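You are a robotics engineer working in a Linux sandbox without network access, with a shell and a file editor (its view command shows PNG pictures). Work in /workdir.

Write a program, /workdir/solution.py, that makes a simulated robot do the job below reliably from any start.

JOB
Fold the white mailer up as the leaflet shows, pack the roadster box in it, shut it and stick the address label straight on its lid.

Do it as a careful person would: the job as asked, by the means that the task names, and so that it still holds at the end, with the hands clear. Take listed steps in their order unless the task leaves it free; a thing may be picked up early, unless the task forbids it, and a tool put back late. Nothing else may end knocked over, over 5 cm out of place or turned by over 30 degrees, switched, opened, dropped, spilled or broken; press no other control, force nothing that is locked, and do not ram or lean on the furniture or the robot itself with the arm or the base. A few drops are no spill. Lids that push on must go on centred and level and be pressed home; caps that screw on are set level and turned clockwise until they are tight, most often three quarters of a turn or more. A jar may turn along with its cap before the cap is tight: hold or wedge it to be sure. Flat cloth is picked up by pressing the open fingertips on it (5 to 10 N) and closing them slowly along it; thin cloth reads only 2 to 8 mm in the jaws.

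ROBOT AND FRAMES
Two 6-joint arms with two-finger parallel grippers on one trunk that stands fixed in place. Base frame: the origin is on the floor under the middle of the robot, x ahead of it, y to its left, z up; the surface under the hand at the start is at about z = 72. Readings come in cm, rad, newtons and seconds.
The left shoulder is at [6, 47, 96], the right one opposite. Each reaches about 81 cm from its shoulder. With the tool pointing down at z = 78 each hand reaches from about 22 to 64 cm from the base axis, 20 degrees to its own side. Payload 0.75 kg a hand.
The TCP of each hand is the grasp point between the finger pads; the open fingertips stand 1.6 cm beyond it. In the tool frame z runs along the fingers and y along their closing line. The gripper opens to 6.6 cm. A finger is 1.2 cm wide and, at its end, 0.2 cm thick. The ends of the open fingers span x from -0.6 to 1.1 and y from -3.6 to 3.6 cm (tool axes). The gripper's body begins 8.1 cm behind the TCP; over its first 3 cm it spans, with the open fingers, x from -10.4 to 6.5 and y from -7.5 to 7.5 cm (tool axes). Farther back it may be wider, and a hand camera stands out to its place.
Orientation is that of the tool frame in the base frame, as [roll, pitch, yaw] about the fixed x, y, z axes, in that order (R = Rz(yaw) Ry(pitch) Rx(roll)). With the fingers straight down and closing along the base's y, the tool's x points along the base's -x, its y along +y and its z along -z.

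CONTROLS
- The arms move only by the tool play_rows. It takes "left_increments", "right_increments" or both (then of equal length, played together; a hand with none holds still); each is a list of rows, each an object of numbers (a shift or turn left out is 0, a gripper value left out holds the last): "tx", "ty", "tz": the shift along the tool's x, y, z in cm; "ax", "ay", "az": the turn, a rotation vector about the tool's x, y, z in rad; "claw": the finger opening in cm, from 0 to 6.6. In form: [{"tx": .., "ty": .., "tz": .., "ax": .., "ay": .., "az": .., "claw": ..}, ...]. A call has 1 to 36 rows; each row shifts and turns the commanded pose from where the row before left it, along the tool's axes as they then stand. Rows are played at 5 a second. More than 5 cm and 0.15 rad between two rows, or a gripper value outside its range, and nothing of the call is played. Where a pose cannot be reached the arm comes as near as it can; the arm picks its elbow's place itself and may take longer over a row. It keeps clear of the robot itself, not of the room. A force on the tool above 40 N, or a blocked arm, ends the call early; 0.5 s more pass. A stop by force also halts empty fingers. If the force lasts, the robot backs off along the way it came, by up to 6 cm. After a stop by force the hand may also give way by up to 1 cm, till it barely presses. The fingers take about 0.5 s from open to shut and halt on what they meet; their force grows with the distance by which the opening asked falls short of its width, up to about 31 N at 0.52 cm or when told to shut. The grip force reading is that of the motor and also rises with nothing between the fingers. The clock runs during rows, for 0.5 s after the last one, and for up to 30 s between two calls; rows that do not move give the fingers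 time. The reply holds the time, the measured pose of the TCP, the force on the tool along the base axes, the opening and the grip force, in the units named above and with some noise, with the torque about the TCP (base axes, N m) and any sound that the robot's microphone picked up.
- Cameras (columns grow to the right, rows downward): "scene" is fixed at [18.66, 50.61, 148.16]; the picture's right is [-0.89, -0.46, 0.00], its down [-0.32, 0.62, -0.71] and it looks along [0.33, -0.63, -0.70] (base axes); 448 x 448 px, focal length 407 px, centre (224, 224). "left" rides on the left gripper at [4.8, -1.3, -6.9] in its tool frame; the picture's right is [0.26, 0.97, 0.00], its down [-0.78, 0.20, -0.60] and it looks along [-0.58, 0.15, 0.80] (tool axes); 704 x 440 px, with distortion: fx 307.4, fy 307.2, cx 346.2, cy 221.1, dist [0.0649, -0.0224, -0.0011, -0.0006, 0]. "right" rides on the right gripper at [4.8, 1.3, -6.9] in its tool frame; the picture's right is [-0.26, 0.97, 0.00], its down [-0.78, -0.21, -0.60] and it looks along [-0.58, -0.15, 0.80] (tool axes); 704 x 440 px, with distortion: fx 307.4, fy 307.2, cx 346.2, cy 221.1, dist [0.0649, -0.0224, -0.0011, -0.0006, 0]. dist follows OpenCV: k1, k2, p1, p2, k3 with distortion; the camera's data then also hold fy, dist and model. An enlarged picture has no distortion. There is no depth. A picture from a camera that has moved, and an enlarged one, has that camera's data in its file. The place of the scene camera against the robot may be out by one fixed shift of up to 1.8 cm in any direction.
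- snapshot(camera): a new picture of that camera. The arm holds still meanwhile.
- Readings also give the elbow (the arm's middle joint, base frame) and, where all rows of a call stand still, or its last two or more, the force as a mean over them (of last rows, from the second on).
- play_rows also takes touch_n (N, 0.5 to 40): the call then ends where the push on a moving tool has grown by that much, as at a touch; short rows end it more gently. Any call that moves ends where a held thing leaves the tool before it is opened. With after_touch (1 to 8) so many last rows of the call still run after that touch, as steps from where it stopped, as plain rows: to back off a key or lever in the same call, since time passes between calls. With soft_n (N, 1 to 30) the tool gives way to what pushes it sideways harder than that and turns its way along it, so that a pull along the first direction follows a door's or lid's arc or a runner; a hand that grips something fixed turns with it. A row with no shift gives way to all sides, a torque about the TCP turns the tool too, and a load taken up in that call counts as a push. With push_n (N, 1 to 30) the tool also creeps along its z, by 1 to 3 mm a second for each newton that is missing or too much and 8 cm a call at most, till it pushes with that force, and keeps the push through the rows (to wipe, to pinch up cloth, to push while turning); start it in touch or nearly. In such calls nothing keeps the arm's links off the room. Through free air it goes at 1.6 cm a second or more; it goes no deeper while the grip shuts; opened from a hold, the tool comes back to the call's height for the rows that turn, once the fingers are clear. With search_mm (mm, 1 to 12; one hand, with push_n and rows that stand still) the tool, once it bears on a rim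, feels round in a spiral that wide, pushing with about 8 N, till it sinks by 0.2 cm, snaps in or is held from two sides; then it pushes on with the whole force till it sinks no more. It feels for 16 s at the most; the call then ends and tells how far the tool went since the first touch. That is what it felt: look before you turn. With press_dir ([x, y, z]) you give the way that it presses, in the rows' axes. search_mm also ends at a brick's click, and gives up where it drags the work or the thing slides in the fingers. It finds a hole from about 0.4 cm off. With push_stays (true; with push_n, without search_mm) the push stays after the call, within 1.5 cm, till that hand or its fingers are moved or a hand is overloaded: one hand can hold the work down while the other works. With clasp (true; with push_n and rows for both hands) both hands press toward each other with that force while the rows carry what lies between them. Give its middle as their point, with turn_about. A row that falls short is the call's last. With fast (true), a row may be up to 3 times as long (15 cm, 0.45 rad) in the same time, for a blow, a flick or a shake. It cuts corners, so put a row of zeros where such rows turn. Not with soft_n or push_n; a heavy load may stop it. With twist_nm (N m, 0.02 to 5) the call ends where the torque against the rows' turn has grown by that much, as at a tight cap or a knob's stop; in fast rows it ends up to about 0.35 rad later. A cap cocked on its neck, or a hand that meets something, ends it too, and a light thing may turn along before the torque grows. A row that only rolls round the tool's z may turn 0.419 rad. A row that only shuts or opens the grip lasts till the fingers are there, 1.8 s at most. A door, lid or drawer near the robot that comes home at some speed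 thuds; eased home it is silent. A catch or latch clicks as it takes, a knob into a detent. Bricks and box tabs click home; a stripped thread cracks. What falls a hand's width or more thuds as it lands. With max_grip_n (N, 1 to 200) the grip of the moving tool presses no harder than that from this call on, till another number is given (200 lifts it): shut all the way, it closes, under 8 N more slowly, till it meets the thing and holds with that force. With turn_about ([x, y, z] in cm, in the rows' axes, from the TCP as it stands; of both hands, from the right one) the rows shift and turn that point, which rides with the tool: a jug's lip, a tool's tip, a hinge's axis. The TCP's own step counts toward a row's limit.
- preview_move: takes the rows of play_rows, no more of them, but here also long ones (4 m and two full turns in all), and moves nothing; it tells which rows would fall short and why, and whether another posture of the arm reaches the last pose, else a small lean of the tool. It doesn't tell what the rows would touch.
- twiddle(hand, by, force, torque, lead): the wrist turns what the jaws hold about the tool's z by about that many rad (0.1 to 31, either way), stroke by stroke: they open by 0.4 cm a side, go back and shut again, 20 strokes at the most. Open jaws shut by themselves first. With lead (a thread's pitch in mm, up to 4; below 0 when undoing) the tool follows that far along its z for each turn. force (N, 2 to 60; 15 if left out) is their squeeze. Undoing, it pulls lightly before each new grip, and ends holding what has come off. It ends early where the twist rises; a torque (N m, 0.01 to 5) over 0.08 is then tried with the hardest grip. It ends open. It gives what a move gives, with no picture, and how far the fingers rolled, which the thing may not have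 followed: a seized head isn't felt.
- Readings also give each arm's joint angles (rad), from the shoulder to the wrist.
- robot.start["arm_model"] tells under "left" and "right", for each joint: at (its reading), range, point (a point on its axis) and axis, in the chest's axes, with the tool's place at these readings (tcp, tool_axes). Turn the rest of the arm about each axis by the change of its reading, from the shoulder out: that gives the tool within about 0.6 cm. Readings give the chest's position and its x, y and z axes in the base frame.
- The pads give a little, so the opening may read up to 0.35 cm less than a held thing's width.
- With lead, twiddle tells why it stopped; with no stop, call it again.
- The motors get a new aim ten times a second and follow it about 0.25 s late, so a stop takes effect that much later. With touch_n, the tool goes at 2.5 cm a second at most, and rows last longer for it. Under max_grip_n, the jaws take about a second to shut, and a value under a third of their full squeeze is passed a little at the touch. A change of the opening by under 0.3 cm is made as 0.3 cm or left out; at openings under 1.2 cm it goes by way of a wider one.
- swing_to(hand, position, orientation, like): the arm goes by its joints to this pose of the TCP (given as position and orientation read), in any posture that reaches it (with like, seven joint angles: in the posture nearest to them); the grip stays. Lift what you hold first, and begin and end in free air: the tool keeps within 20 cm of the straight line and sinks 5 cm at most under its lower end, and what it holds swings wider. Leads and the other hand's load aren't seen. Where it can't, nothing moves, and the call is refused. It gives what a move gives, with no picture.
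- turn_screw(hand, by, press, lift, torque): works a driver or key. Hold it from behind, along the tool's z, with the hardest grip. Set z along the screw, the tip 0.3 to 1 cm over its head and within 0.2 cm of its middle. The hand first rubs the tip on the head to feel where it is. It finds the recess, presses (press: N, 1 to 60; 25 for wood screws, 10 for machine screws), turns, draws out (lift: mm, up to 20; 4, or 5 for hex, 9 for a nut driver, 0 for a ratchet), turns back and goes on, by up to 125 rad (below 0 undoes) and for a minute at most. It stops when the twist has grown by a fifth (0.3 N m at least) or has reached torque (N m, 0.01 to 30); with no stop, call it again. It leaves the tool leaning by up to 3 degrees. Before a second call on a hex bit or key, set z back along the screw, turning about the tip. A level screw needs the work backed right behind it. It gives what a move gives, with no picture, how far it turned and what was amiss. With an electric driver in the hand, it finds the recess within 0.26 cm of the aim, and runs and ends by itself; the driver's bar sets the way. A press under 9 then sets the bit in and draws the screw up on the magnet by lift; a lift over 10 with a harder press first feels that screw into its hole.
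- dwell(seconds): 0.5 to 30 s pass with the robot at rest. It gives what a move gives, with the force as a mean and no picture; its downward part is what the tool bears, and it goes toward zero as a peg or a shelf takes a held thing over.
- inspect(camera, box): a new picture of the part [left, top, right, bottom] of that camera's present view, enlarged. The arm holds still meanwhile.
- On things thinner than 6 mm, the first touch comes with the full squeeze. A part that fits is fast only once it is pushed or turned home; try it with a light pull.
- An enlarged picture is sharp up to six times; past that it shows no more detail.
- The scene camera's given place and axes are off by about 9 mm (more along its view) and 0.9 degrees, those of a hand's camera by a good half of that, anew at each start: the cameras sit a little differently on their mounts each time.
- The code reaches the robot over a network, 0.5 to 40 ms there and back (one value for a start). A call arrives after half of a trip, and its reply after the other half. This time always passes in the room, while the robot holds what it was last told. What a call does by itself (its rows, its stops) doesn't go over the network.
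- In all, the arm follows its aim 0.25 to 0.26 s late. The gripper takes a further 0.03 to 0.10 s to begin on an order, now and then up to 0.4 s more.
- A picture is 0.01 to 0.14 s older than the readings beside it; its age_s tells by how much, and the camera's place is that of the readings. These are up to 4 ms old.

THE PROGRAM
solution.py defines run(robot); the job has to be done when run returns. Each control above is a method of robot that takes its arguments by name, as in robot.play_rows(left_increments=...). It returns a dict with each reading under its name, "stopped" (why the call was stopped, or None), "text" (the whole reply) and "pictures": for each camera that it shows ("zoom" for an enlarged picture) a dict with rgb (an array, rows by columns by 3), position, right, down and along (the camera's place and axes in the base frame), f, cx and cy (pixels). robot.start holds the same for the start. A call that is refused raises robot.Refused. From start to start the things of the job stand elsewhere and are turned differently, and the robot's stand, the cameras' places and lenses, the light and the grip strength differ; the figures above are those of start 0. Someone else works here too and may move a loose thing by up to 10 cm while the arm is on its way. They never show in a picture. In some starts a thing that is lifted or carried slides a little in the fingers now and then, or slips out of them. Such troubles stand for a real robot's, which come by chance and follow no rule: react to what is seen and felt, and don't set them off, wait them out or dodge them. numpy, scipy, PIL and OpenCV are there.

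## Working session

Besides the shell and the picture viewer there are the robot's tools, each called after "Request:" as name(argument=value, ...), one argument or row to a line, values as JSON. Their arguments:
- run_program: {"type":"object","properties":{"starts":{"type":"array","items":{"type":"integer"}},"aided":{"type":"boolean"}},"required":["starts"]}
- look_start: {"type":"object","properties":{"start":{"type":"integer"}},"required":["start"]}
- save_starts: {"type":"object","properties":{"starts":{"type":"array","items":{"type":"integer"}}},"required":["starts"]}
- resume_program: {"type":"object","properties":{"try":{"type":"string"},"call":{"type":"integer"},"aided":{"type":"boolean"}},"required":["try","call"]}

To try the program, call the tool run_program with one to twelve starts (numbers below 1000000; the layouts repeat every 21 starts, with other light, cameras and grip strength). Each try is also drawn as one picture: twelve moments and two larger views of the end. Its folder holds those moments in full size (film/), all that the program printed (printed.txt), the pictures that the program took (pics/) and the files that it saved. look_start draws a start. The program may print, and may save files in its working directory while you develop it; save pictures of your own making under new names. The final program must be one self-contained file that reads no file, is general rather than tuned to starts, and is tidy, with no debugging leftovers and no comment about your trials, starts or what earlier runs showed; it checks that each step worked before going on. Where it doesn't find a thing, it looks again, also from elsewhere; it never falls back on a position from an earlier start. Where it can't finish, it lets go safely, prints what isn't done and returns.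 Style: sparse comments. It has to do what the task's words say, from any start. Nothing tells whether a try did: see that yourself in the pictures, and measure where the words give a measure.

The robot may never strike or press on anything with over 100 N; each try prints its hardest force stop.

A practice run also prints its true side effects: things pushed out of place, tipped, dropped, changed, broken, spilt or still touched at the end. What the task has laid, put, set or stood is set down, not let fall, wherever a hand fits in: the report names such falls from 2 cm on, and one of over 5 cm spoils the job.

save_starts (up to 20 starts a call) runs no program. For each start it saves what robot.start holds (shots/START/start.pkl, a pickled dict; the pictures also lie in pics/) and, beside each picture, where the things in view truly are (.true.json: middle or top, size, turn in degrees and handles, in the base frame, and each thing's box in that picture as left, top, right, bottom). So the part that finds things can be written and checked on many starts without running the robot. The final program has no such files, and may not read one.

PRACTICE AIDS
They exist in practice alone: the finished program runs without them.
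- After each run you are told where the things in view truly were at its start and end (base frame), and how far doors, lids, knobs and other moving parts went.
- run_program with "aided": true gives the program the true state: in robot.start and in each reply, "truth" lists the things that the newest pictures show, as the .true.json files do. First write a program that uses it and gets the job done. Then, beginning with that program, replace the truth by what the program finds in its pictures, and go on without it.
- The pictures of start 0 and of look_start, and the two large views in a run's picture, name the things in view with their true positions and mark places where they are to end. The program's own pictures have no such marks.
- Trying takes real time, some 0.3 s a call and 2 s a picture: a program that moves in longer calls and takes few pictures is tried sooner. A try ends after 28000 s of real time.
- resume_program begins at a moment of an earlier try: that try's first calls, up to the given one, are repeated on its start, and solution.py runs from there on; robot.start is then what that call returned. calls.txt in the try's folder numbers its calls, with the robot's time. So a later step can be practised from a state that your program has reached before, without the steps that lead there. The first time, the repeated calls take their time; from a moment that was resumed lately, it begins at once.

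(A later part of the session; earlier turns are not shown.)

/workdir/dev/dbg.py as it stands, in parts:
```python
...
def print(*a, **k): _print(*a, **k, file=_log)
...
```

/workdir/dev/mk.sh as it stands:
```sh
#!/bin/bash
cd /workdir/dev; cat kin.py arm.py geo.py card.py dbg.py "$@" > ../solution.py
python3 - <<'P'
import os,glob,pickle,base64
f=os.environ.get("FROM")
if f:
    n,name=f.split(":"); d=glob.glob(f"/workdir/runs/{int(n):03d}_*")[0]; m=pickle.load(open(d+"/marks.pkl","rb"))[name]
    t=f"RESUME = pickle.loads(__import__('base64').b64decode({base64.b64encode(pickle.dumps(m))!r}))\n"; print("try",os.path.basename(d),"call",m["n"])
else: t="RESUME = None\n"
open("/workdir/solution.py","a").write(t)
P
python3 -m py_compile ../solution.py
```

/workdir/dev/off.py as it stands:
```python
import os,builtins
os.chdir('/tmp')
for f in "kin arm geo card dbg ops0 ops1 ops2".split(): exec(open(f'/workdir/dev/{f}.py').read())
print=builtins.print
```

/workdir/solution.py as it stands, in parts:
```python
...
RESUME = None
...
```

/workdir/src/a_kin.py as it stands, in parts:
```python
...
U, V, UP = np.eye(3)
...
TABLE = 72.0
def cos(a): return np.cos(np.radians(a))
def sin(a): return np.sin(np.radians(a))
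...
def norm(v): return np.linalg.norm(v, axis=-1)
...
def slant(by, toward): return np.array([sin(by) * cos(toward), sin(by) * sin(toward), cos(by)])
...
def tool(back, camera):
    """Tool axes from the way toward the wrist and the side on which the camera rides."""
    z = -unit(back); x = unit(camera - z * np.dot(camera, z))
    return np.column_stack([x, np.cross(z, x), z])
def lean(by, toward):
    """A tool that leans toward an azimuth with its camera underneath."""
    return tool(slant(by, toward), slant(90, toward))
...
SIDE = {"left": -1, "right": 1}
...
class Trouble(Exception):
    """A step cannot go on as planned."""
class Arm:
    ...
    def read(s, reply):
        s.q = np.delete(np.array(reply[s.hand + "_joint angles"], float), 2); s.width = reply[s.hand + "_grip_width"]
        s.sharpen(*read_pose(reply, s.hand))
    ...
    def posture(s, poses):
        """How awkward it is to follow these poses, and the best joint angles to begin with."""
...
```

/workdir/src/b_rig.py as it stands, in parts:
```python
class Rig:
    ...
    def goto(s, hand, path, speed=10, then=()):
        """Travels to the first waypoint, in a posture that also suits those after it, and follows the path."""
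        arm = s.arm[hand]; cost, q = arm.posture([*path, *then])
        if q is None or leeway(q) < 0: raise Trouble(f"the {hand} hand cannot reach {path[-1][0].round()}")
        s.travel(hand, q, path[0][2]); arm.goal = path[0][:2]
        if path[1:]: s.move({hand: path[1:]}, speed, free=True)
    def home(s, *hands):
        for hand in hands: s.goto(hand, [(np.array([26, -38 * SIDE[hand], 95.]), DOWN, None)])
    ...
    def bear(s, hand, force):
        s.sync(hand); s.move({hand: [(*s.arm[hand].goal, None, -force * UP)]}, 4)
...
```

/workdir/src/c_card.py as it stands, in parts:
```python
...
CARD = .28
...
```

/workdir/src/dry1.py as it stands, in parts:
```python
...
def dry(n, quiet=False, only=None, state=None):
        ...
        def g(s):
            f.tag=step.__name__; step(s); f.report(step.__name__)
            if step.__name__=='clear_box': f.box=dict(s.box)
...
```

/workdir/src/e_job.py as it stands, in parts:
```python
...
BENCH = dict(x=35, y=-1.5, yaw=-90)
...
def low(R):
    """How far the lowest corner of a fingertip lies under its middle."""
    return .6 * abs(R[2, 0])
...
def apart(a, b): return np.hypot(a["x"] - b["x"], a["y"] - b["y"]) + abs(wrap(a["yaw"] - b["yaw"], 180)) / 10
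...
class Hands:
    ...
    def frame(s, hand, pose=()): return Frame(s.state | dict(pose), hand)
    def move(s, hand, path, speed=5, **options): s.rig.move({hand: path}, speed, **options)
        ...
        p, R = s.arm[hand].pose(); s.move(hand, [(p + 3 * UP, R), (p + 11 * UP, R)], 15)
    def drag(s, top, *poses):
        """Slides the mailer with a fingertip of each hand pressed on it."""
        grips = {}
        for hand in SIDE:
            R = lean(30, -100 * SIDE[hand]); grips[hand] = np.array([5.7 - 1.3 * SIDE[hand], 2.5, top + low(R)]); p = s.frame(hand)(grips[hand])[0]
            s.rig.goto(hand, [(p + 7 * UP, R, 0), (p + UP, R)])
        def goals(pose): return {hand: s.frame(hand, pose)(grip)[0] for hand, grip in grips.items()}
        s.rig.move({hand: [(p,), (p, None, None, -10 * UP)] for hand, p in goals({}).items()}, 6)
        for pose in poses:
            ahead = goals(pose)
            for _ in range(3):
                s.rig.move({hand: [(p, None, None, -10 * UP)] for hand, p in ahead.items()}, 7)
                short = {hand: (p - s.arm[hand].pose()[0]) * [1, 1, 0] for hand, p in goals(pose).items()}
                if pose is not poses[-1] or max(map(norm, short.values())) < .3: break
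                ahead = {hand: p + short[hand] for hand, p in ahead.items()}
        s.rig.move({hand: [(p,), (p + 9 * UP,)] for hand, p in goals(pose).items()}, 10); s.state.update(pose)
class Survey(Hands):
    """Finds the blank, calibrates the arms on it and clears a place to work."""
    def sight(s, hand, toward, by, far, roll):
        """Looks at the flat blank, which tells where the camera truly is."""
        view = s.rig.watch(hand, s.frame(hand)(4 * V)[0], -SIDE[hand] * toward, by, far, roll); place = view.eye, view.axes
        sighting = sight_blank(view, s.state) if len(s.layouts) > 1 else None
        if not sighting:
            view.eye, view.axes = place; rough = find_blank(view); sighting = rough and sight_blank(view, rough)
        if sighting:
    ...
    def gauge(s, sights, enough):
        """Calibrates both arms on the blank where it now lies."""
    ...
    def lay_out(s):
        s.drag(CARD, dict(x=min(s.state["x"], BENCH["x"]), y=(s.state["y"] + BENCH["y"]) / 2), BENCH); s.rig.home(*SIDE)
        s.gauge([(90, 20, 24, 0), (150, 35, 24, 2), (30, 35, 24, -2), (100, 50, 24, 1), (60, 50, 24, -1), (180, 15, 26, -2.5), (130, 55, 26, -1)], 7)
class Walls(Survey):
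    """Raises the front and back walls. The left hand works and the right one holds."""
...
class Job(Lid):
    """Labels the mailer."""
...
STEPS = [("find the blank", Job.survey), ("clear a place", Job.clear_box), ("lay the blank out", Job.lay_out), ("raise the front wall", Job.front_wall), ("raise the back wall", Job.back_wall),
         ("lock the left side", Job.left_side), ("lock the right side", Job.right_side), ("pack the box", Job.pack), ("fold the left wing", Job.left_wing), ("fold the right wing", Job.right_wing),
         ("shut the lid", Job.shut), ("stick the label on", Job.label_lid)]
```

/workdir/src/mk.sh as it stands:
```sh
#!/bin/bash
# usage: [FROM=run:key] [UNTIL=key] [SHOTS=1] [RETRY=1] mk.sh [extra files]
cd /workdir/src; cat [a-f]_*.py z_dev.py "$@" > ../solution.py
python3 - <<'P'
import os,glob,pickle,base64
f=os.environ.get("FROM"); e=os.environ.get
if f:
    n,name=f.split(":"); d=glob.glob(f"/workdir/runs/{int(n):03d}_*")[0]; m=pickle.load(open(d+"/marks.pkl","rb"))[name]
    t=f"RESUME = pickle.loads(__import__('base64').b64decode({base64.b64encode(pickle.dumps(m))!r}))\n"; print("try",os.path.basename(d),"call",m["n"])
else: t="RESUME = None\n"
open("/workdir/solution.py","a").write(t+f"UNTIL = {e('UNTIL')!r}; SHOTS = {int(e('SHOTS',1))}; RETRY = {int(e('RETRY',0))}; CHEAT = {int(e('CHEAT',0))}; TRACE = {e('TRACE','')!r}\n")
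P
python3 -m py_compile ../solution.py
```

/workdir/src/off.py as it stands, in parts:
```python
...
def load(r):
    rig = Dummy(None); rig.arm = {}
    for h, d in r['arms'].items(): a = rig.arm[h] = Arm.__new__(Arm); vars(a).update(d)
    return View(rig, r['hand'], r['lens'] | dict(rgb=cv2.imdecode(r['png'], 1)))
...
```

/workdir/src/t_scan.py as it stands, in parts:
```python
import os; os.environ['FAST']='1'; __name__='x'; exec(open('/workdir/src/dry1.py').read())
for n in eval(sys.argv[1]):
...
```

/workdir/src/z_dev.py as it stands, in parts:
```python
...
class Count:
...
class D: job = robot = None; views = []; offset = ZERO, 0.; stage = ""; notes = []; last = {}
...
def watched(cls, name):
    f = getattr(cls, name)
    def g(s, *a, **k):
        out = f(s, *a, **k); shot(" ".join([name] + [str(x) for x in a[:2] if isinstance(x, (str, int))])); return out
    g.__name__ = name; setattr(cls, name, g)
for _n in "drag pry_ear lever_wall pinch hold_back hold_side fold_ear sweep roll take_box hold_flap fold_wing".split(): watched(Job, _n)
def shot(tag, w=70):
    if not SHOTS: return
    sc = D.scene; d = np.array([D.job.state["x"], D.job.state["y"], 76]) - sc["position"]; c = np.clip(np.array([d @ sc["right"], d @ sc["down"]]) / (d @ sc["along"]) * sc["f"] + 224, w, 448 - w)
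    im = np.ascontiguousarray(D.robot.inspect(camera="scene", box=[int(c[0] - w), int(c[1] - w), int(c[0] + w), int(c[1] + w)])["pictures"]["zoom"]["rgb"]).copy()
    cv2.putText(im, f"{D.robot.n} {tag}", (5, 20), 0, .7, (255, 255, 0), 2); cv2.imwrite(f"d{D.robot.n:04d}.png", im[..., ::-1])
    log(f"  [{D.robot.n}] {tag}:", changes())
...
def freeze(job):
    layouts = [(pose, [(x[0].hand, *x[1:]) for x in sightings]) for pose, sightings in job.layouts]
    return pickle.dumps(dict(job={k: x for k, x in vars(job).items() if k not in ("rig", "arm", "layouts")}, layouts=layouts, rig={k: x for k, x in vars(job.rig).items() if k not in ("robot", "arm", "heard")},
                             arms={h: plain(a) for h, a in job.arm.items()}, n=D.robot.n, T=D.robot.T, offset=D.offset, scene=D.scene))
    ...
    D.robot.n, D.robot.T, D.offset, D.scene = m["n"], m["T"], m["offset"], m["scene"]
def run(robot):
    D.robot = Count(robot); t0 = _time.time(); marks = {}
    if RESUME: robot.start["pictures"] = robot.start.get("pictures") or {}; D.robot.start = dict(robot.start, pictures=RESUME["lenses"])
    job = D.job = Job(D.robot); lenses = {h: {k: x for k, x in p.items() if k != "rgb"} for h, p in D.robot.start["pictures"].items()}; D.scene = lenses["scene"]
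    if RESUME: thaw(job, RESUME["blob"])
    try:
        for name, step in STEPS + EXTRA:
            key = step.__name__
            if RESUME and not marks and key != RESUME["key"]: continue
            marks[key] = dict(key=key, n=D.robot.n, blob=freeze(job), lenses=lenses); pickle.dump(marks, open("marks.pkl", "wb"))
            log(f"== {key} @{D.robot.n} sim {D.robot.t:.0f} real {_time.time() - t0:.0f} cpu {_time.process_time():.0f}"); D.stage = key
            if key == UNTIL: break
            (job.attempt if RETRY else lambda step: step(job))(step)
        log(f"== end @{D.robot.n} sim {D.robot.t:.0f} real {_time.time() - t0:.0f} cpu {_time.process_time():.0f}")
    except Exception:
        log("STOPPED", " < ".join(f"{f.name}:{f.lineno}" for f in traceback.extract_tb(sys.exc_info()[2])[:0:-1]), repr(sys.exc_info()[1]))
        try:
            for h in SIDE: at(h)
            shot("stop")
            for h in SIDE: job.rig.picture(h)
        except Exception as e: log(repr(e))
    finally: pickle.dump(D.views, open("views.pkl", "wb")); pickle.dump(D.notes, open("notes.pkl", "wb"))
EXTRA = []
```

```bash
cd /workdir; grep -n "push_n" dev/ops*.py | cut -c1-220 | head; python3 - <<'P'
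import pickle,numpy as np
L=pickle.load(open('/workdir/dev/lay.pkl','rb'))
print(type(L))
for k in (L if isinstance(L,dict) else range(len(L))):
    T=L[k]; T=T if isinstance(T,dict) else {t['name']:t for t in T}
    m=T['white mailer']; x,y=m['centre'][:2]; a=np.radians(m['yaw']); u=np.array([np.cos(a),np.sin(a)])
    b=[t for n,t in T.items() if 'roadster' in n]
    print(k, round(x,1),round(y,1),round(m['yaw']), (np.array([x,y])-11.2*u).round(), (np.array([x,y])+11.2*u).round(), [np.round(t['centre'][:2]) for t in b])
P
cat src/dry.py src/dry1.py
```

```text
<class 'dict'>
0 37.8 -5.1 -73 [35.  6.] [ 41. -16.] [array([53., 22.])]
1 32.9 -14.3 -121 [39. -5.] [ 27. -24.] [array([53., 20.])]
2 26.8 -6.6 -90 [27.  5.] [ 27. -18.] [array([45., 11.])]
3 37.0 -5.6 -107 [40.  5.] [ 34. -16.] [array([53., 20.])]
4 37.1 -18.5 -36 [ 28. -12.] [ 46. -25.] [array([49., 22.])]
5 32.4 -2.4 -83 [31.  9.] [ 34. -14.] [array([57., 15.])]
6 32.4 -4.1 -51 [25.  5.] [ 39. -13.] [array([53., 19.])]
7 35.3 -5.4 -106 [38.  5.] [ 32. -16.] [array([43., 21.])]
8 37.9 -1.5 -85 [37. 10.] [ 39. -13.] [array([54., 32.])]
9 33.4 -8.1 -98 [35.  3.] [ 32. -19.] [array([52., 10.])]
10 42.3 -16.0 -102 [45. -5.] [ 40. -27.] [array([49., 16.])]
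11 26.9 -10.2 -89 [27.  1.] [ 27. -21.] [array([53.,  8.])]
12 32.0 -13.7 -61 [27. -4.] [ 37. -23.] [array([47., 11.])]
13 31.1 -15.9 -109 [35. -5.] [ 27. -26.] [array([45., 10.])]
14 37.0 -9.2 -65 [32.  1.] [ 42. -19.] [array([55., 24.])]
15 41.5 -11.1 -124 [48. -2.] [ 35. -20.] [array([56., 18.])]
16 31.0 -11.9 -121 [37. -2.] [ 25. -22.] [array([48., 22.])]
17 36.6 -10.0 -119 [42. -0.] [ 31. -20.] [array([51., 19.])]
18 32.9 -2.8 -75 [30.  8.] [ 36. -14.] [array([57., 20.])]
19 28.4 -5.6 -103 [31.  5.] [ 26. -17.] [array([50., 19.])]
"""Dry run: ideal arms, flat-shaded pictures, no physics. exec after off.py"""
from scipy.spatial import cKDTree
LAY = pickle.load(open('/workdir/dev/lay.pkl', 'rb'))
class Fake:
    class Refused(Exception): pass
    def __init__(s, n):
        s.start = pickle.load(open(f'/workdir/shots/{n}/start.pkl', 'rb')); s.L = LAY[n]; s.model = {h: Arm(h, s.start) for h in SIDE}
        s.q = {h: a.q.copy() for h, a in s.model.items()}; s.cmd = {h: forward(h, s.q[h]) for h in SIDE}; s.w = dict.fromkeys(SIDE, 6.6); s.t = 0; s.calls = 0; s.pics = 0; s.stats = {}; s.job = None; s.pinch = .25
        m = s.L['white mailer']; s.state = FLAT | dict(x=m['centre'][0], y=m['centre'][1], yaw=m['yaw'])
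        b = s.L['roadster box']; s.box = dict(x=b['centre'][0], y=b['centre'][1], yaw=b['yaw']); b = s.L['address label']; s.label = dict(x=b['centre'][0], y=b['centre'][1], yaw=b['yaw']); s.tag = ''
    def note(s, k, v):
        if v < s.stats.get(k, (99,))[0]: s.stats[k] = round(float(v), 1), s.tag
    def check(s, h):
        a = s.job.arm[h]; parts = a.parts(s.q[h], s.w[h]); P = np.vstack(parts); B = np.vstack(parts[2:]); o = OTHER[h]; k = h[0] + ':'
        s.note(k + 'stand', np.maximum(P[:, 0] - 18, P[:, 2] - 83.5)[np.abs(P[:, 1]) < 40].min(initial=99)); s.note(k + 'bodyz', B[:, 2].min() - 72); s.note(k + 'lim', leeway(s.q[h]) * 10)
        s.note('arms', cKDTree(np.vstack(s.job.arm[o].parts(s.q[o], s.w[o]))).query(P[::2])[0].min())
        L = (P - [s.label['x'], s.label['y'], 72]) @ rz(s.label['yaw']); s.note(k + 'feeder', norm(np.maximum(np.abs(L - [0, 4.3 + (s.tag in ('peel',)) * 1, 3.75]) - [6, 5.9, 3.75], 0)).min())
        L = (B - [s.box['x'], s.box['y'], 72]) @ rz(s.box['yaw']); s.note(k + 'box', norm(np.maximum(np.abs(L - [0, 0, 1.7]) - [5, 2.2, 1.7], 0)).min())
        s.note(k + 'leaflet', np.maximum(np.where(P[:, 1] > 0, 62.5, 60) + (P[:, 2] - 72) * .6 - P[:, 0], P[:, 2] - 99).min())
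        E = MAILER.edges(s.job.state)[0][::3]; s.note(k + 'card', cKDTree(E).query(B[::2])[0].min())
        if s.swinging: s.note(k + 'swingcard', cKDTree(E).query(P[::2])[0].min())
    def reply(s, **more):
        s.calls += 1; r = dict(t=s.t, stopped=None, text='')
        for h in SIDE:
            q = s.q[h]; p, R = forward(h, q); r |= {h + '_position': p, h + '_orientation': Rotation.from_matrix(R).as_euler('xyz'), h + '_joint angles': np.insert(q, 2, 0), h + '_grip_width': max(s.w[h], s.pinch), h + '_force': ZERO}
        return r | more
    def play_rows(s, left_increments=(), right_increments=(), **o):
        rows = dict(left=left_increments, right=right_increments); n = max(map(len, rows.values())); assert 0 < n <= 36; s.swinging = False
        if 'touch_n' in o: n = n // 3
        for i in range(n):
            for h in SIDE:
                if not rows[h]: continue
                r = rows[h][i]; p, R = s.cmd[h]; d = np.array([r.get(k, 0) for k in ('tx', 'ty', 'tz')]); a = np.array([r.get(k, 0) for k in ('ax', 'ay', 'az')])
                assert norm(d) <= 5 and norm(a) <= .15 and 0 <= r.get('claw', 0) <= 6.6; json.dumps(r)
                s.cmd[h] = p + R @ d, R @ rot(a); s.w[h] = r.get('claw', s.w[h]); q = inverse(h, *s.cmd[h], s.q[h]); assert q is not None
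                arm = s.job.arm[h]; q = q + arm.lag(q, np.zeros(6)) / 2 + arm.lag(q, np.ones(6)) / 2
                s.note(h[0] + ':jump', 10 - 10 * np.abs(q - s.q[h]).max()); s.q[h] = q; s.check(h)
        s.t += n / 5 + .5
        return s.reply(stopped='touch, as was asked' if 'touch_n' in o else None)
    def swing_to(s, hand, position, orientation, like):
        s.cmd[hand] = np.array(position), Rotation.from_euler('xyz', orientation).as_matrix(); q1 = np.delete(like, 2); q0 = s.q[hand]; arm = s.job.arm[hand]; q1 = q1 + arm.lag(q1, q1 - q0)
        s.swinging = np.abs(q1 - q0).max() > .1
        for k in np.linspace(0, 1, 2 + int(np.abs(q1 - q0).max() / .12)): s.q[hand] = q0 + (q1 - q0) * k; s.check(hand)
        s.t += 1 + np.abs(q1 - q0).max(); return s.reply()
    def dwell(s, seconds): s.t += seconds; return s.reply()
    def snapshot(s, camera):
        s.pics += 1; lens = dict(s.start['pictures'][camera]); v = View.__new__(View); v.lens = lens; v.eye, v.axes = s.model[camera].camera(s.q[camera]); faces = []
        for name, (R, t) in MAILER.frames(s.state).items():
            P = outline_bits(PANELS[name][3])[0] + CARD * UP; P = np.c_[PANELS[name][3], np.full(len(PANELS[name][3]), CARD)]; P = np.vstack([np.linspace(a, b, 6) for a, b in zip(P, np.roll(P, -1, 0))])
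            faces.append((P @ R.T + t, np.array([215, 215, 210]) * (.65 + .35 * abs(R[:, 2] @ unit([.2, .4, 1])))))
        def cuboid(pose, c, half, col):
            for k in range(3):
                for sg in (-1, 1):
                    P = np.roll([[sg, -1, -1], [sg, -1, 1], [sg, 1, 1], [sg, 1, -1]], k, 1) * half + c; faces.append((P @ rz(pose['yaw']).T + [pose['x'], pose['y'], 72], np.array(col) * (1 - .15 * (2 - k))))
        cuboid(s.box, [0, 0, 1.7], [5, 2.2, 1.7], [220, 180, 20]); cuboid(s.label, [0, 4.3, 3.7], [6, 5.9, 3.7], [45, 45, 55]); faces.sort(key=lambda f: -norm(f[0].mean(0) - v.eye)); cuboid(s.label, [0, 0, 7.5], [3, 4, 0], [230, 230, 230])
        im = np.zeros((440, 704, 3), np.uint8) + np.uint8([190, 160, 115])
        for P, col in faces:
            if ((P - v.eye) @ v.axes[:, 2]).min() > 1: cv2.fillPoly(im, [np.int32(v.project(P) * 16)], tuple(map(float, col)), cv2.LINE_AA, 4)
        s.calls += 1; return dict(text='', stopped=None, pictures={camera: lens | dict(rgb=im, position=v.eye, **dict(zip(('right', 'down', 'along'), v.axes.T)))})
    def inspect(s, camera, box): return dict(text='', stopped=None, pictures=dict(zoom=dict(rgb=np.zeros((50, 50, 3), np.uint8))))
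    def report(s, name):
        lim = dict(stand=1, bodyz=1, lim=1, arms=2.5, feeder=2, box=2, leaflet=2, card=1.2, swingcard=2.5, jump=6)
        print(f'{name}: calls {s.calls} pics {s.pics} t {s.t:.0f}', {k: v for k, v in s.stats.items() if v[0] < lim[k.split(':')[-1]]}); s.stats = {}
exec(open('/workdir/src/off.py').read()); exec(open('/workdir/src/dry.py').read())
os.chdir('/tmp')
def dry(n, quiet=False, only=None, state=None):
    G={}; exec(open('/workdir/solution.py').read(),G); G['STIFFNESS']=1e6; G['SHOTS']=0; G['Arm'].lag=lambda s,q,run: np.zeros(6); G['CHEAT']=0
    f=Fake(n); J=G['Job']; i0=J.__init__
    def init(s,r):
        i0(s,r); f.job=s
        if state: s.rig.home(*SIDE); s.state.update(state); f.state.update(state); s.box=f.box=dict(G['SHELF']); s.rig.height=21*(state.get('lid',0)<80 and state.get('back',0)>30); f.stats={}
    J.__init__=init
    def wrapm(name, before=None, after=None):
        g=getattr(J,name)
        def h(s,*a,**k):
            old=f.tag; f.tag=name
            if before: before(s,*a)
            out=g(s,*a,**k); f.tag=old
            if after: after(s,*a)
            return out
        h.__name__=name; setattr(J,name,h)
    for n_ in 'pry_ear lever_wall hold_back hold_side fold_ear sweep roll hold_flap fold_wing see_box see_label hold_base gauge'.split(): wrapm(n_)
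    wrapm('drag', None, lambda s,*a: f.state.update(s.state))
    wrapm('look', lambda s,*a: f.state.update(s.state))
    wrapm('take_box', lambda s,*a: setattr(f,'pinch',4.2), lambda s,*a: setattr(f,'pinch',.25))
    if os.environ.get('FAST'): G['fit_mailer']=lambda state,*a: (state,1)
    def staged(step):
        def g(s):
            f.tag=step.__name__; step(s); f.report(step.__name__)
            if step.__name__=='clear_box': f.box=dict(s.box)
        g.__name__=step.__name__; return g
    G['STEPS']=[(a,staged(b)) for a,b in G['STEPS'] if not only or b.__name__ in only]
    G['run'](f); t=open('log.txt').read(); print(t if not quiet else [l for l in t.split('\n') if 'STOPPED' in l] or '')
TRAY=dict(front=90,back=88,lid=-6,**{f'{h} {k}':90 for h in SIDE for k in ('front ear','back ear','outer','top','inner')})

def part(n, only, **state): dry(n, True, only, dict(x=34.5, y=-1.5, yaw=-90) | state)
if __name__=='__main__':
    for n in sys.argv[1:]: dry(int(n), os.environ.get('FAST')) if n.isdigit() else eval(n)
```

```bash
cd /workdir/runs; sed -n '/== left_side/,$p' 107_start5/log.txt | cut -c1-200 | head -80
```

```text
== left_side @204 sim 317 real 310 cpu 15
     209 hold_back r [7.3 5.8 3. ] e[0.1 -0.1 -0. ] w4.0 
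     210 pinch r [7.1 6.1 2.9] e[-0.1 0.2 -0.1] w0.3 x=32.7 F=88 RW=3
     211 pinch r [7.1 6.1 2.9] e[-0.1 0.2 -0.2] w0.2 
  [212] pinch right: 
     213 hold_back r [7.2 5.2 3.1] e[-0. 0. -0.1] w0.2 x=35.0 y=4.0 yaw=-90 B=91
     215 bear r [7.3 5.2 3. ] e[0.1 -0.1 -0.1] w0.2 B=92
  [216] hold_back right: 
  fit [220, 224] r1.2 share 0.51 1.0s x=35.0-0.07 y=3.8+0.14 yaw=-90+0.1
     230 fold_ear l [11.6 7. 1.9] e[-0. -0. -0.] w0.0 y=3.8
     231 fold_ear l [6.2 2.6 1.6] e[0. -0.2 -0.2] w0.0 LBE=140
     233 fold_ear l [14.4 2.4 4.7] e[-0. -0.1 -0.1] w0.0 LBE=83
  [234] fold_ear left back: 
     238 fold_ear l [11.6 -7.8 1.8] e[0.1 0. 0.1] w0.0 
     239 fold_ear l [6.2 -2.8 1.8] e[0. 0.1 -0.1] w0.0 F=84 LFE=133
     241 fold_ear l [14.5 -2.5 5. ] e[-0. 0. -0.] w0.0 LFE=78
  [242] fold_ear left front: 
  fit [247, 251] r1.2 share 0.49 0.9s x=34.9-0.08 y=3.7+0.00 yaw=-90+0.5
     257 sweep l [18. 0.1 0.6] e[0.2 0.1 -0.2] w0.0 | r [7.5 5.4 2.9] e[0.3 0.2 -0.1] w0.2 y=3.4 lid=-15 LO=8 LT=5 LI=5 RW=0 RO=1 RT=1
     258 sweep l [5.4 0.2 6.2] e[0.1 0.2 0.1] w0.0 LFE=90 LBE=90 LO=91 LT=68 LI=11
     259 sweep l [14.7 -0. 6.1] e[-0.1 -0. -0. ] w0.0 LFE=78 LBE=87 LO=46 LT=32 LI=2
     260 leave l [17.9 -0. 8.6] e[0.1 -0. -0. ] w0.0 
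  [261] sweep left: 
     266 roll l [7.3 -0.5 3.1] e[-0.3 0.1 0.1] w5.9 F=82 LFE=90 LBE=90 LO=90 LT=70 LI=50
     267 roll l [7.6 -0.6 1.8] e[-0.3 0. 0.2] w3.3 LO=88 LT=85 LI=67
  ! 268 stopped in row 5 (left hand): the held thing left the tool
     271 take_up r [7.7 5.4 2.9] e[0.4 0.2 -0.1] w0.2 F=83 LO=90 LT=70 LI=105 RW=1
     272 roll l [8.1 -0.4 2. ] e[-0.2 0.2 0.2] w1.2 
     272 roll l [8.1 -0.4 2. ] e[-0.2 0.2 0.2] w1.2 
     273 roll l [8.2 -0.4 2. ] e[-0.3 0.2 0.2] w0.8 LT=68 LI=112
     274 roll l [9. -0.6 1.5] e[-0.1 -0. 0.3] w2.5 | r [7.7 5. 2.8] e[0.2 -0.3 -0.1] w0.2 x=34.8 yaw=-91 LT=70 LI=110 RW=-3
     275 roll l [8.3 -0.5 7.1] e[-0.2 0.1 0.1] w3.5 | r [7.7 5. 2.8] e[0.2 -0.3 -0.1] w0.2 LFE=81 LBE=88 LO=51 LT=42 LI=64
     276 roll l [8.5 -0.7 5.2] e[0.2 -0.1 -0.2] w0.0 LO=47 LT=48 LI=73
     277 roll l [8.3 -0.7 5.1] e[0. -0.1 -0.1] w0.0 LFE=83 LO=50 LT=40 LI=82
     278 roll l [8.2 -0.6 9. ] e[-0.1 -0. 0. ] w0.0 LFE=81 LO=47 LT=42 LI=64
  [279] roll left: 
  fit [284, 288] r1.2 share 0.27 0.4s x=34.8-0.04 y=3.3+0.02 yaw=-90+0.0 LFE=81+9 LO=47+47 LT=42+48 LI=64+26
     290 let_go r [7.3 5.2 2.8] e[0. 0. 0.] w0.2 yaw=-90 F=85 RW=-0
     292 leave r [15. 5.3 7.6] e[-0. 0.1 0. ] w4.0 B=77 lid=-16 LBE=83
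== right_side @295 sim 455 real 491 cpu 20
     300 hold_side l [8.4 -0. 2.3] e[-0.1 -0. 0.1] w4.0 x=35.5 y=-0.3 yaw=-95 B=76 LFE=69 LBE=68 LO=21 LI=65
     301 pinch l [8.2 0.1 2.2] e[-0.2 0.1 -0. ] w2.6 x=36.1 y=-0.5 yaw=-93 F=75 B=75 LFE=60 LO=29 LT=52
     302 pinch l [8.2 0.2 2.2] e[-0.3 0.2 0. ] w0.2 x=36.8 y=-2.1 yaw=-90 F=71 LFE=62 LO=22 LT=35 LI=52
  [303] pinch left: 
     304 hold_side l [8.4 0. 2.4] e[-0.1 0. 0.2] w0.2 y=0.5 LO=20 LT=32 LI=54
     306 bear l [8.8 -0.2 1.8] e[0.4 -0.3 -0.5] w0.2 x=36.6 y=0.8 LO=16 LT=18 LI=71
  [307] hold_side left: 
  fit [312, 316] r1.2 share -0.06 1.1s x=36.5-1.34 y=0.6+4.54 yaw=-90+2.8 F=72+14 B=74+17 lid=-17+8 LFE=62+19 LBE=68+19 LO=-0+48 LT=7+36 LI=83-18 RFE=-20+10 RBE=-1-5
     321 fold_ear r [11.5 7.4 1.7] e[-0. -0. -0.] w0.0 y=0.6 LO=-0 LT=3 LI=86 RO=0
     322 fold_ear r [6.2 2.9 2. ] e[0. -0.1 -0. ] w0.0 x=36.4 B=72 LT=2 LI=88 RBE=137
     324 fold_ear r [14.5 2.6 5. ] e[-0. -0. -0.1] w0.0 RBE=80
  [325] fold_ear right back: 
     329 fold_ear r [10. -9.5 1.5] e[0. -0.1 -0.1] w0.0 F=73 lid=-18 LT=1 LI=89
     330 fold_ear r [6.2 -2.9 2. ] e[0.1 0.1 -0. ] w0.0 yaw=-89 F=84 RFE=140
     332 fold_ear r [14.5 -2.6 5.1] e[-0. -0. -0.] w0.0 RFE=82
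  [333] fold_ear right front: 
  fit [338, 342] r1.2 share 0.44 0.8s x=36.5+0.05 y=0.7-0.12 yaw=-89-0.4 F=84-4 LT=0+6 LI=90-7 RBE=80+5
     348 sweep r [17.7 0.2 1. ] e[-0.1 0.2 0.1] w0.0 | l [14.4 -1.9 1.6] e[0. -0.2 -0. ] w0.2 yaw=-90 RT=-0
     349 sweep r [5.3 0.1 6.2] e[0. 0.1 0.1] w0.0 LT=-1 LI=90
     350 sweep r [14.8 -0. 6.1] e[-0. -0. 0.1] w0.0 
     351 leave r [17.8 -0.1 8.6] e[-0. -0.1 -0.1] w0.0 
  [352] sweep right: 
     357 roll r [7.5 -0.5 3. ] e[-0.1 0.1 0.1] w5.9 LW=0
     358 roll r [7.8 -0.5 1.6] e[-0.1 0.1 -0. ] w3.3 
     359 roll r [8.4 -0.5 1.8] e[0.1 0.1 -0. ] w1.3 RFE=86
     360 roll r [8.4 -0.5 1.8] e[-0. 0.1 0. ] w0.2 x=36.2 RFE=91
     361 roll r [11.3 -0.4 0.5] e[2.1 0.2 -0.7] w2.3 | l [15.5 -2. 1.5] e[1.1 -0. -0. ] w0.2 x=36.6 y=1.8 yaw=-88 LI=89 RFE=50
     362 roll r [8.4 -0.6 7.1] e[-0.1 0. 0.1] w3.5 | l [15.5 -2. 1.5] e[1.1 -0. -0. ] w0.2 LI=93 RFE=66
     363 roll r [8.7 -0.9 5. ] e[0.4 -0.3 -0.4] w0.0 
     364 roll r [9.5 -1.1 3.5] e[1.2 -0.5 -1.7] w0.0 F=93 RFE=58
     365 roll r [8.3 -0.6 9.1] e[-0. -0. 0.1] w0.0 F=89 RFE=66
  [366] roll right: 
  fit [371, 375] r1.2 share 0.33 0.4s x=36.7+0.01 y=1.8-0.17 yaw=-88+0.2 F=89-4 LI=93-4 RFE=66+24 RBE=80+10 RO=0+87 RT=1+89 RI=0+90
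     380 right_side l [8.6 -0.1 2.1] e[0.1 -0.1 -0.1] w0.2 x=38.7 y=-5.7 yaw=-90 LO=2 LT=18 LI=70
     381 let_go l [8.7 -0.2 2. ] e[0. -0.1 -0.1] w0.2 LT=19
     383 leave l [8.5 -4.2 7.7] e[-0.1 -0.1 -0.1] w4.0 F=88 LO=11 LI=64
== pack @383 sim 589 real 715 cpu 25
  fit [387, 390] r2.4 share -0.06 1.0s x=38.7+0.01 y=-5.6+4.96 yaw=-90+0.5 B=72+4 LO=11-11 LT=19-21 LI=64+30
     398 take_box l [26. 18.8 1.7] e[-0.2 0. 0. ] w6.6 
     399 take_box l [25.9 18.8 1.7] e[-0.3 0.1 -0. ] w4.3 
```

```bash
cd /workdir/runs; for k in 0 1 2 3; do echo "--- $k"; sed -n '/== left_side/,$p' 106_start$k/log.txt | grep -i "roll\|click\|STOP\|==" | cut -c1-180 | head -34; done
```

```text
--- 0
== left_side @197 sim 317 real 354 cpu 15
     259 roll l [7.3 -0.5 2.1] e[-0.4 0.1 0.4] w3.2 LFE=89 LBE=89 LO=88 LT=87 LI=61
  ! 260 stopped in row 5 (left hand): the held thing left the tool
     264 roll l [8.1 -0.4 2.1] e[-0.2 0.2 0.3] w1.4 yaw=-90 F=84 LO=90 LT=71 LI=106
     264 roll l [8.1 -0.4 2.1] e[-0.2 0.2 0.3] w1.4 
     265 roll l [8.1 -0.4 2.2] e[-0.3 0.2 0.4] w0.8 yaw=-91 LT=68 LI=112
  ! 266 heard: click, click
     266 roll l [9.1 -0.7 1.3] e[-0.1 -0.1 0.1] w2.4 | r [7.4 4.7 2.9] e[-0.1 -0.5 -0. ] w0.2 x=34.2 y=3.5 yaw=-92 F=87 lid=-18 LT=81 LI=99 RW=8
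     267 roll l [8.3 -0.5 7.2] e[-0.2 0.1 0.2] w3.5 | r [7.5 4.7 2.9] e[-0. -0.5 -0. ] w0.2 yaw=-91 LT=80
     269 roll l [8.5 -0.8 5.2] e[0.1 -0.2 -0.1] w0.0 y=3.3 lid=-17
     270 roll l [8.5 -0.9 5. ] e[0.2 -0.3 -0.2] w0.0 
     271 roll l [8.2 -0.6 9. ] e[-0.2 0. 0. ] w0.0 
  [272] roll left: 
== right_side @288 sim 451 real 524 cpu 19
     351 roll r [7.3 -0.5 2.2] e[-0.4 0.1 0.4] w3.2 x=33.9 RFE=89 RBE=89 RO=88 RT=99 RI=48
     352 roll r [7.8 -0.5 2.3] e[-0.5 0.1 0.5] w1.5 RT=78 RI=91
     353 roll r [8.1 -0.5 2.3] e[-0.4 0.1 0.5] w0.8 RO=90 RT=70 RI=110
  ! 354 heard: click, click
     354 roll r [8.9 -0.8 1.2] e[-0.2 -0.2 0. ] w2.5 | l [9. -0.4 2. ] e[0.1 -0.5 -0.1] w0.8 x=33.6 yaw=-89 RT=83 RI=98
     355 roll r [8.3 -0.6 7.2] e[-0.2 0. 0.2] w3.5 | l [9. -0.3 2.1] e[0.2 -0.4 -0. ] w0.8 y=6.6 RI=96
     357 roll r [8.3 -0.8 5.3] e[-0.1 -0.2 0. ] w0.0 
     358 roll r [8.3 -0.8 5.3] e[-0. -0.2 0.1] w0.0 F=89
     359 roll r [8.1 -0.7 9.1] e[-0.2 -0.1 0.1] w0.0 
  [360] roll right: 
== pack @377 sim 587 real 696 cpu 24
== end @377 sim 587 real 696 cpu 24
--- 1
--- 2
--- 3
== left_side @200 sim 313 real 345 cpu 15
     262 roll l [7.3 -0.5 2.1] e[-0.4 0.1 0.4] w3.2 F=80 LFE=89 LBE=89 LO=88 LT=72 LI=80
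  ! 263 stopped in row 4 (left hand): the held thing left the tool
     267 roll l [7.9 -0.5 2.1] e[-0.4 0.1 0.3] w1.4 y=3.2 yaw=-90 F=81 LO=90 LT=64 LI=115
     267 roll l [7.9 -0.5 2.1] e[-0.4 0.1 0.3] w1.4 
     268 roll l [7.9 -0.6 2.1] e[-0.5 0. 0.3] w0.8 y=3.4
     269 roll l [8.9 -0.6 1.4] e[-0.2 -0. 0.2] w2.6 | r [7.6 4.6 2.9] e[0.1 -0.6 -0.1] w0.2 x=34.3 yaw=-92 LT=68 LI=112 RW=2
     270 roll l [8.3 -0.6 7.2] e[-0.2 0. 0.2] w3.6 | r [7.6 4.7 2.8] e[0.1 -0.5 -0.1] w0.2 x=33.9 yaw=-89 lid=-14 LFE=80 LBE=87 LO=51 LT=37 LI=67 RW=5
     272 roll l [8.6 -0.8 5.2] e[0.3 -0.2 -0.1] w0.0 LFE=78 LO=46 LT=43 LI=78
     273 roll l [8.7 -0.7 5.1] e[0.4 -0.1 -0.1] w0.0 LO=45
     274 roll l [8.4 -0.6 9.1] e[0.1 0. 0.1] w0.0 LO=42 LT=36 LI=67
  [275] roll left: 
== right_side @291 sim 445 real 511 cpu 19
     352 roll r [7.7 -0.5 1.7] e[-0. 0.1 -0.1] w3.2 
     353 roll r [8.3 -0.5 1.9] e[0. 0.1 0.1] w1.3 yaw=-87 F=83 B=73 RFE=79
     354 roll r [8.3 -0.6 2. ] e[-0.1 0. 0.2] w0.0 B=71 RFE=84
     355 roll r [11.2 -0.4 0.4] e[2.1 0.2 -0.8] w2.2 | l [15.4 -3. 0.6] e[0.5 -0.1 -0.1] w0.3 y=1.7 yaw=-86 F=82 RFE=58 RBE=78
     356 roll r [8.4 -0.5 7.2] e[-0.1 0.1 0.2] w3.5 | l [15.4 -3.1 0.6] e[0.6 -0.1 -0.1] w0.2 x=36.1 y=1.9 LI=89 RFE=66
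     358 roll r [8.6 -0.8 4.7] e[0.2 -0.2 -0.6] w0.0 
     359 roll r [9.8 -2.1 2.5] e[1.5 -1.5 -2.7] w0.0 F=83 RFE=41
     360 roll r [8.1 -0.5 9.1] e[-0.3 0.1 0.1] w0.0 RFE=64
  [361] roll right: 
== pack @378 sim 570 real 660 cpu 24
== end @378 sim 570 real 660 cpu 24
```

```bash
cd /workdir/src; python3 - <<'P'
import re
t=open('mk.sh').read()
t=t.replace('''n,name=f.split(":"); d=glob.glob(f"/workdir/runs/{int(n):03d}_*")[0];''','''n,name=f.split(":"); n,_,k=n.partition("_"); d=glob.glob(f"/workdir/runs/{int(n):03d}_start{k or '*'}")[0];''')
t=t.replace('''TRACE = {e('TRACE','')!r}''','''TRACE = {e('TRACE','')!r}; DO = {e('DO','')!r}''')
open('mk.sh','w').write(t)
t=open('z_dev.py').read()
t=t.replace('''    def g(s, *a, **k):
        out = f(s, *a, **k); shot(''','''    def g(s, *a, **k):
        if name in ("roll", "sweep", "fold_wing", "pry_ear", "take_box"): mark("_".join([name] + [str(x) for x in a[:1] if isinstance(x, (str, int))]))
        out = f(s, *a, **k); shot(''')
t=t.replace('''def run(robot):
    D.robot = Count(robot); t0 = _time.time(); marks = {}''','''def mark(key):
    if key not in D.marks: D.marks[key] = dict(key=key, n=D.robot.n, blob=freeze(D.job), lenses=D.lenses); pickle.dump(D.marks, open("marks.pkl", "wb"))
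def run(robot):
    D.robot = Count(robot); t0 = _time.time(); marks = D.marks = {}''')
t=t.replace('''job = D.job = Job(D.robot); lenses = {''','''job = D.job = Job(D.robot); lenses = D.lenses = {''')
t=t.replace('''        for name, step in STEPS + EXTRA:
            key = step.__name__
            if RESUME and not marks and key != RESUME["key"]: continue
            marks[key] = dict(key=key, n=D.robot.n, blob=freeze(job), lenses=lenses); pickle.dump(marks, open("marks.pkl", "wb"))''','''        first = RESUME and RESUME["key"]
        if DO: names = dict(globals(), s=job, THEN=None); exec(DO, names); first = names["THEN"] or "never"
        for name, step in STEPS + EXTRA:
            key = step.__name__
            if first and key != first: continue
            first = None; mark(key)''')
open('z_dev.py','w').write(t)

t=open('e_job.py').read()
a=t.index('    def drag(s, top'); b=t.index('class Survey')
t=t[:a]+'''    def drag(s, *poses):
        """Slides the flat blank with a fingertip pressed on each of its side flaps."""
        p = np.array([11.2, 0, CARD]); route = [s.state]; paths = {}
        for pose in poses:
            last = route[-1]; count = int(max(abs(pose.get("yaw", last["yaw"]) - last["yaw"]) / 10, apart(last, last | pose) / 5)) + 1
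            route += [last | {k: last[k] + (pose[k] - last[k]) * (n + 1) / count for k in pose} for n in range(count)]
        for hand in SIDE:
            R = lean(18, -130 * SIDE[hand]); at = s.frame(hand)(p + low(R) * UP)[0]; s.rig.goto(hand, [(at + 7 * UP, R, 0), (at + UP, R)])
            s.move(hand, [(at, R, None, -6 * UP)]); s.rig.bear(hand, 7)
        for hand, arm in s.arm.items():
            p[2] = arm.pose()[0][2] - TABLE; places = [s.frame(hand, pose)(p)[0] for pose in route]
            paths[hand] = [(b, None, None, 3.5 * (b - a) / max(.5, norm(b - a)) - 8 * UP) for a, b in zip(places, places[1:])] + [(places[-1],), (places[-1] + 9 * UP,)]
        s.rig.move(paths, 7); s.state = route[-1]
'''+t[b:]
t=t.replace('''        s.drag(CARD, dict(x=min(s.state["x"], BENCH["x"]), y=(s.state["y"] + BENCH["y"]) / 2), BENCH); s.rig.home(*SIDE)
        s.gauge([(90, 20, 24, 0), (150, 35, 24, 2), (30, 35, 24, -2), (100, 50, 24, 1), (60, 50, 24, -1), (180, 15, 26, -2.5), (130, 55, 26, -1)], 7)
''','''        for _ in range(3):
            s.drag(dict(x=np.clip(s.state["x"], 31, BENCH["x"]), y=(s.state["y"] + BENCH["y"]) / 2), BENCH); s.rig.home(*SIDE)
            s.gauge([(90, 20, 24, 0), (150, 35, 24, 2), (30, 35, 24, -2), (100, 50, 24, 1), (60, 50, 24, -1), (180, 15, 26, -2.5), (130, 55, 26, -1)], 7)
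            if apart(s.state, BENCH) < 2 and abs(s.state["yaw"] - BENCH["yaw"]) < 5 and s.state["x"] > BENCH["x"] - .8: return
        raise Trouble("the blank does not slide into place")
''')
open('e_job.py','w').write(t)
P
grep -n "STOPPED" -B1 -A3 z_dev.py | head -20; UNTIL=front_wall ./mk.sh; (for n in 0 1 2 4 6 10 11 12 13 15 16 17; do (FAST=1 python3 - <<P > /tmp/dry$n.txt 2>&1
import sys; sys.argv=['x']
exec(open('/workdir/src/dry1.py').read().replace("os.chdir('/tmp')","os.makedirs('/tmp/d$n',exist_ok=True); os.chdir('/tmp/d$n')"))
dry($n, True)
P
) & done; wait); for n in 0 1 2 4 6 10 11 12 13 15 16 17; do echo $n $(grep -v "^survey\|^clear" /tmp/dry$n.txt); done; nproc
```

```text
119-    except Exception:
120:        log("STOPPED", " < ".join(f"{f.name}:{f.lineno}" for f in traceback.extract_tb(sys.exc_info()[2])[:0:-1]), repr(sys.exc_info()[1]))
121-        try:
122-            for h in SIDE: at(h)
123-            shot("stop")
0 lay_out: calls 94 pics 22 t 141 {}
1 ["STOPPED lead:175 < move:184 < move:1007 < drag:652 < g:994 < h:15 < lay_out:719 < g:26 < <lambda>:1045 Trouble('the right hand cannot reach [ 27. -22. 72.]')"]
2 lay_out: calls 96 pics 22 t 144 {'l:stand': (-0.6, 'drag'), 'r:stand': (-0.5, 'drag')}
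4 lay_out: calls 93 pics 22 t 143 {'l:stand': (-1.3, 'drag'), 'r:feeder': (0.0, 'drag')}
6 lay_out: calls 95 pics 22 t 144 {'l:stand': (-1.8, 'drag')}
10 lay_out: calls 94 pics 22 t 144 {'l:lim': (0.7, 'drag')}
11 lay_out: calls 94 pics 22 t 142 {'l:stand': (-0.8, 'drag'), 'r:stand': (-0.4, 'drag')}
12 lay_out: calls 93 pics 22 t 143 {'l:stand': (-1.0, 'drag')}
13 ["STOPPED lead:175 < move:184 < move:1007 < drag:652 < g:994 < h:15 < lay_out:719 < g:26 < <lambda>:1045 Trouble('the right hand cannot reach [ 27. -22. 72.]')"]
15 lay_out: calls 96 pics 22 t 146 {'l:lim': (0.9, 'drag')}
16 lay_out: calls 96 pics 22 t 145 {'r:stand': (-1.8, 'drag'), 'r:jump': (-0.0, 'drag')}
17 lay_out: calls 94 pics 22 t 143 {}
2
```

```bash
cd /workdir/src; python3 - <<'P'
t=open('e_job.py').read()
t=t.replace('''        for hand in SIDE:
            R = lean(18, -130 * SIDE[hand]); at = s.frame(hand)(p + low(R) * UP)[0]; s.rig.goto(hand, [(at + 7 * UP, R, 0), (at + UP, R)])
            s.move(hand, [(at, R, None, -6 * UP)]); s.rig.bear(hand, 7)
''','''        for hand, arm in s.arm.items():
            options = [[(s.frame(hand, pose)(p)[0], tool(slant(by, -120 * SIDE[hand]), -U)) for pose in route] for by in (0, 10, 20, 30)]
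            way = min(options, key=lambda way: arm.posture(way)[0] + 8 * way[0][1][2, 2]); at, R = way[0]
            s.rig.goto(hand, [(at + 7 * UP, R, 0), (at + UP, R)], then=way); s.move(hand, [(at, R, None, -6 * UP)]); s.rig.bear(hand, 7)
''')
open('e_job.py','w').write(t)
open('dall.sh','w').write('''#!/bin/bash
# dall.sh filter n...
f=$1; shift
for n in "$@"; do echo "import sys; sys.argv=['x']
exec(open('/workdir/src/dry1.py').read().replace(\\"os.chdir('/tmp')\\",\\"os.makedirs('/tmp/d$n',exist_ok=True); os.chdir('/tmp/d$n')\\"))
dry($n, True)" > /tmp/dry$n.py; done
printf "%s\\n" "$@" | xargs -P2 -I{} sh -c 'FAST=1 OMP_NUM_THREADS=1 python3 /tmp/dry{}.py > /tmp/dry{}.txt 2>&1'
for n in "$@"; do echo $n $(grep -E "$f|STOP|Error" /tmp/dry$n.txt); done
''')
P
chmod +x dall.sh; UNTIL=front_wall ./mk.sh; time ./dall.sh lay_out 1 2 4 6 10 11 12 13 15 16
```

```text
1 lay_out: calls 94 pics 22 t 144 {}
2 lay_out: calls 96 pics 22 t 144 {}
4 lay_out: calls 93 pics 22 t 143 {'l:stand': (-0.1, 'drag'), 'r:feeder': (1.7, 'drag')}
6 lay_out: calls 95 pics 22 t 145 {}
10 lay_out: calls 94 pics 22 t 144 {}
11 lay_out: calls 94 pics 22 t 142 {}
12 lay_out: calls 93 pics 22 t 143 {}
13 lay_out: calls 94 pics 22 t 145 {}
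15 lay_out: calls 96 pics 22 t 146 {}
16 lay_out: calls 96 pics 22 t 145 {'r:stand': (0.9, 'drag')}
real	1m11.960s
user	2m15.876s
sys	0m4.326s
```

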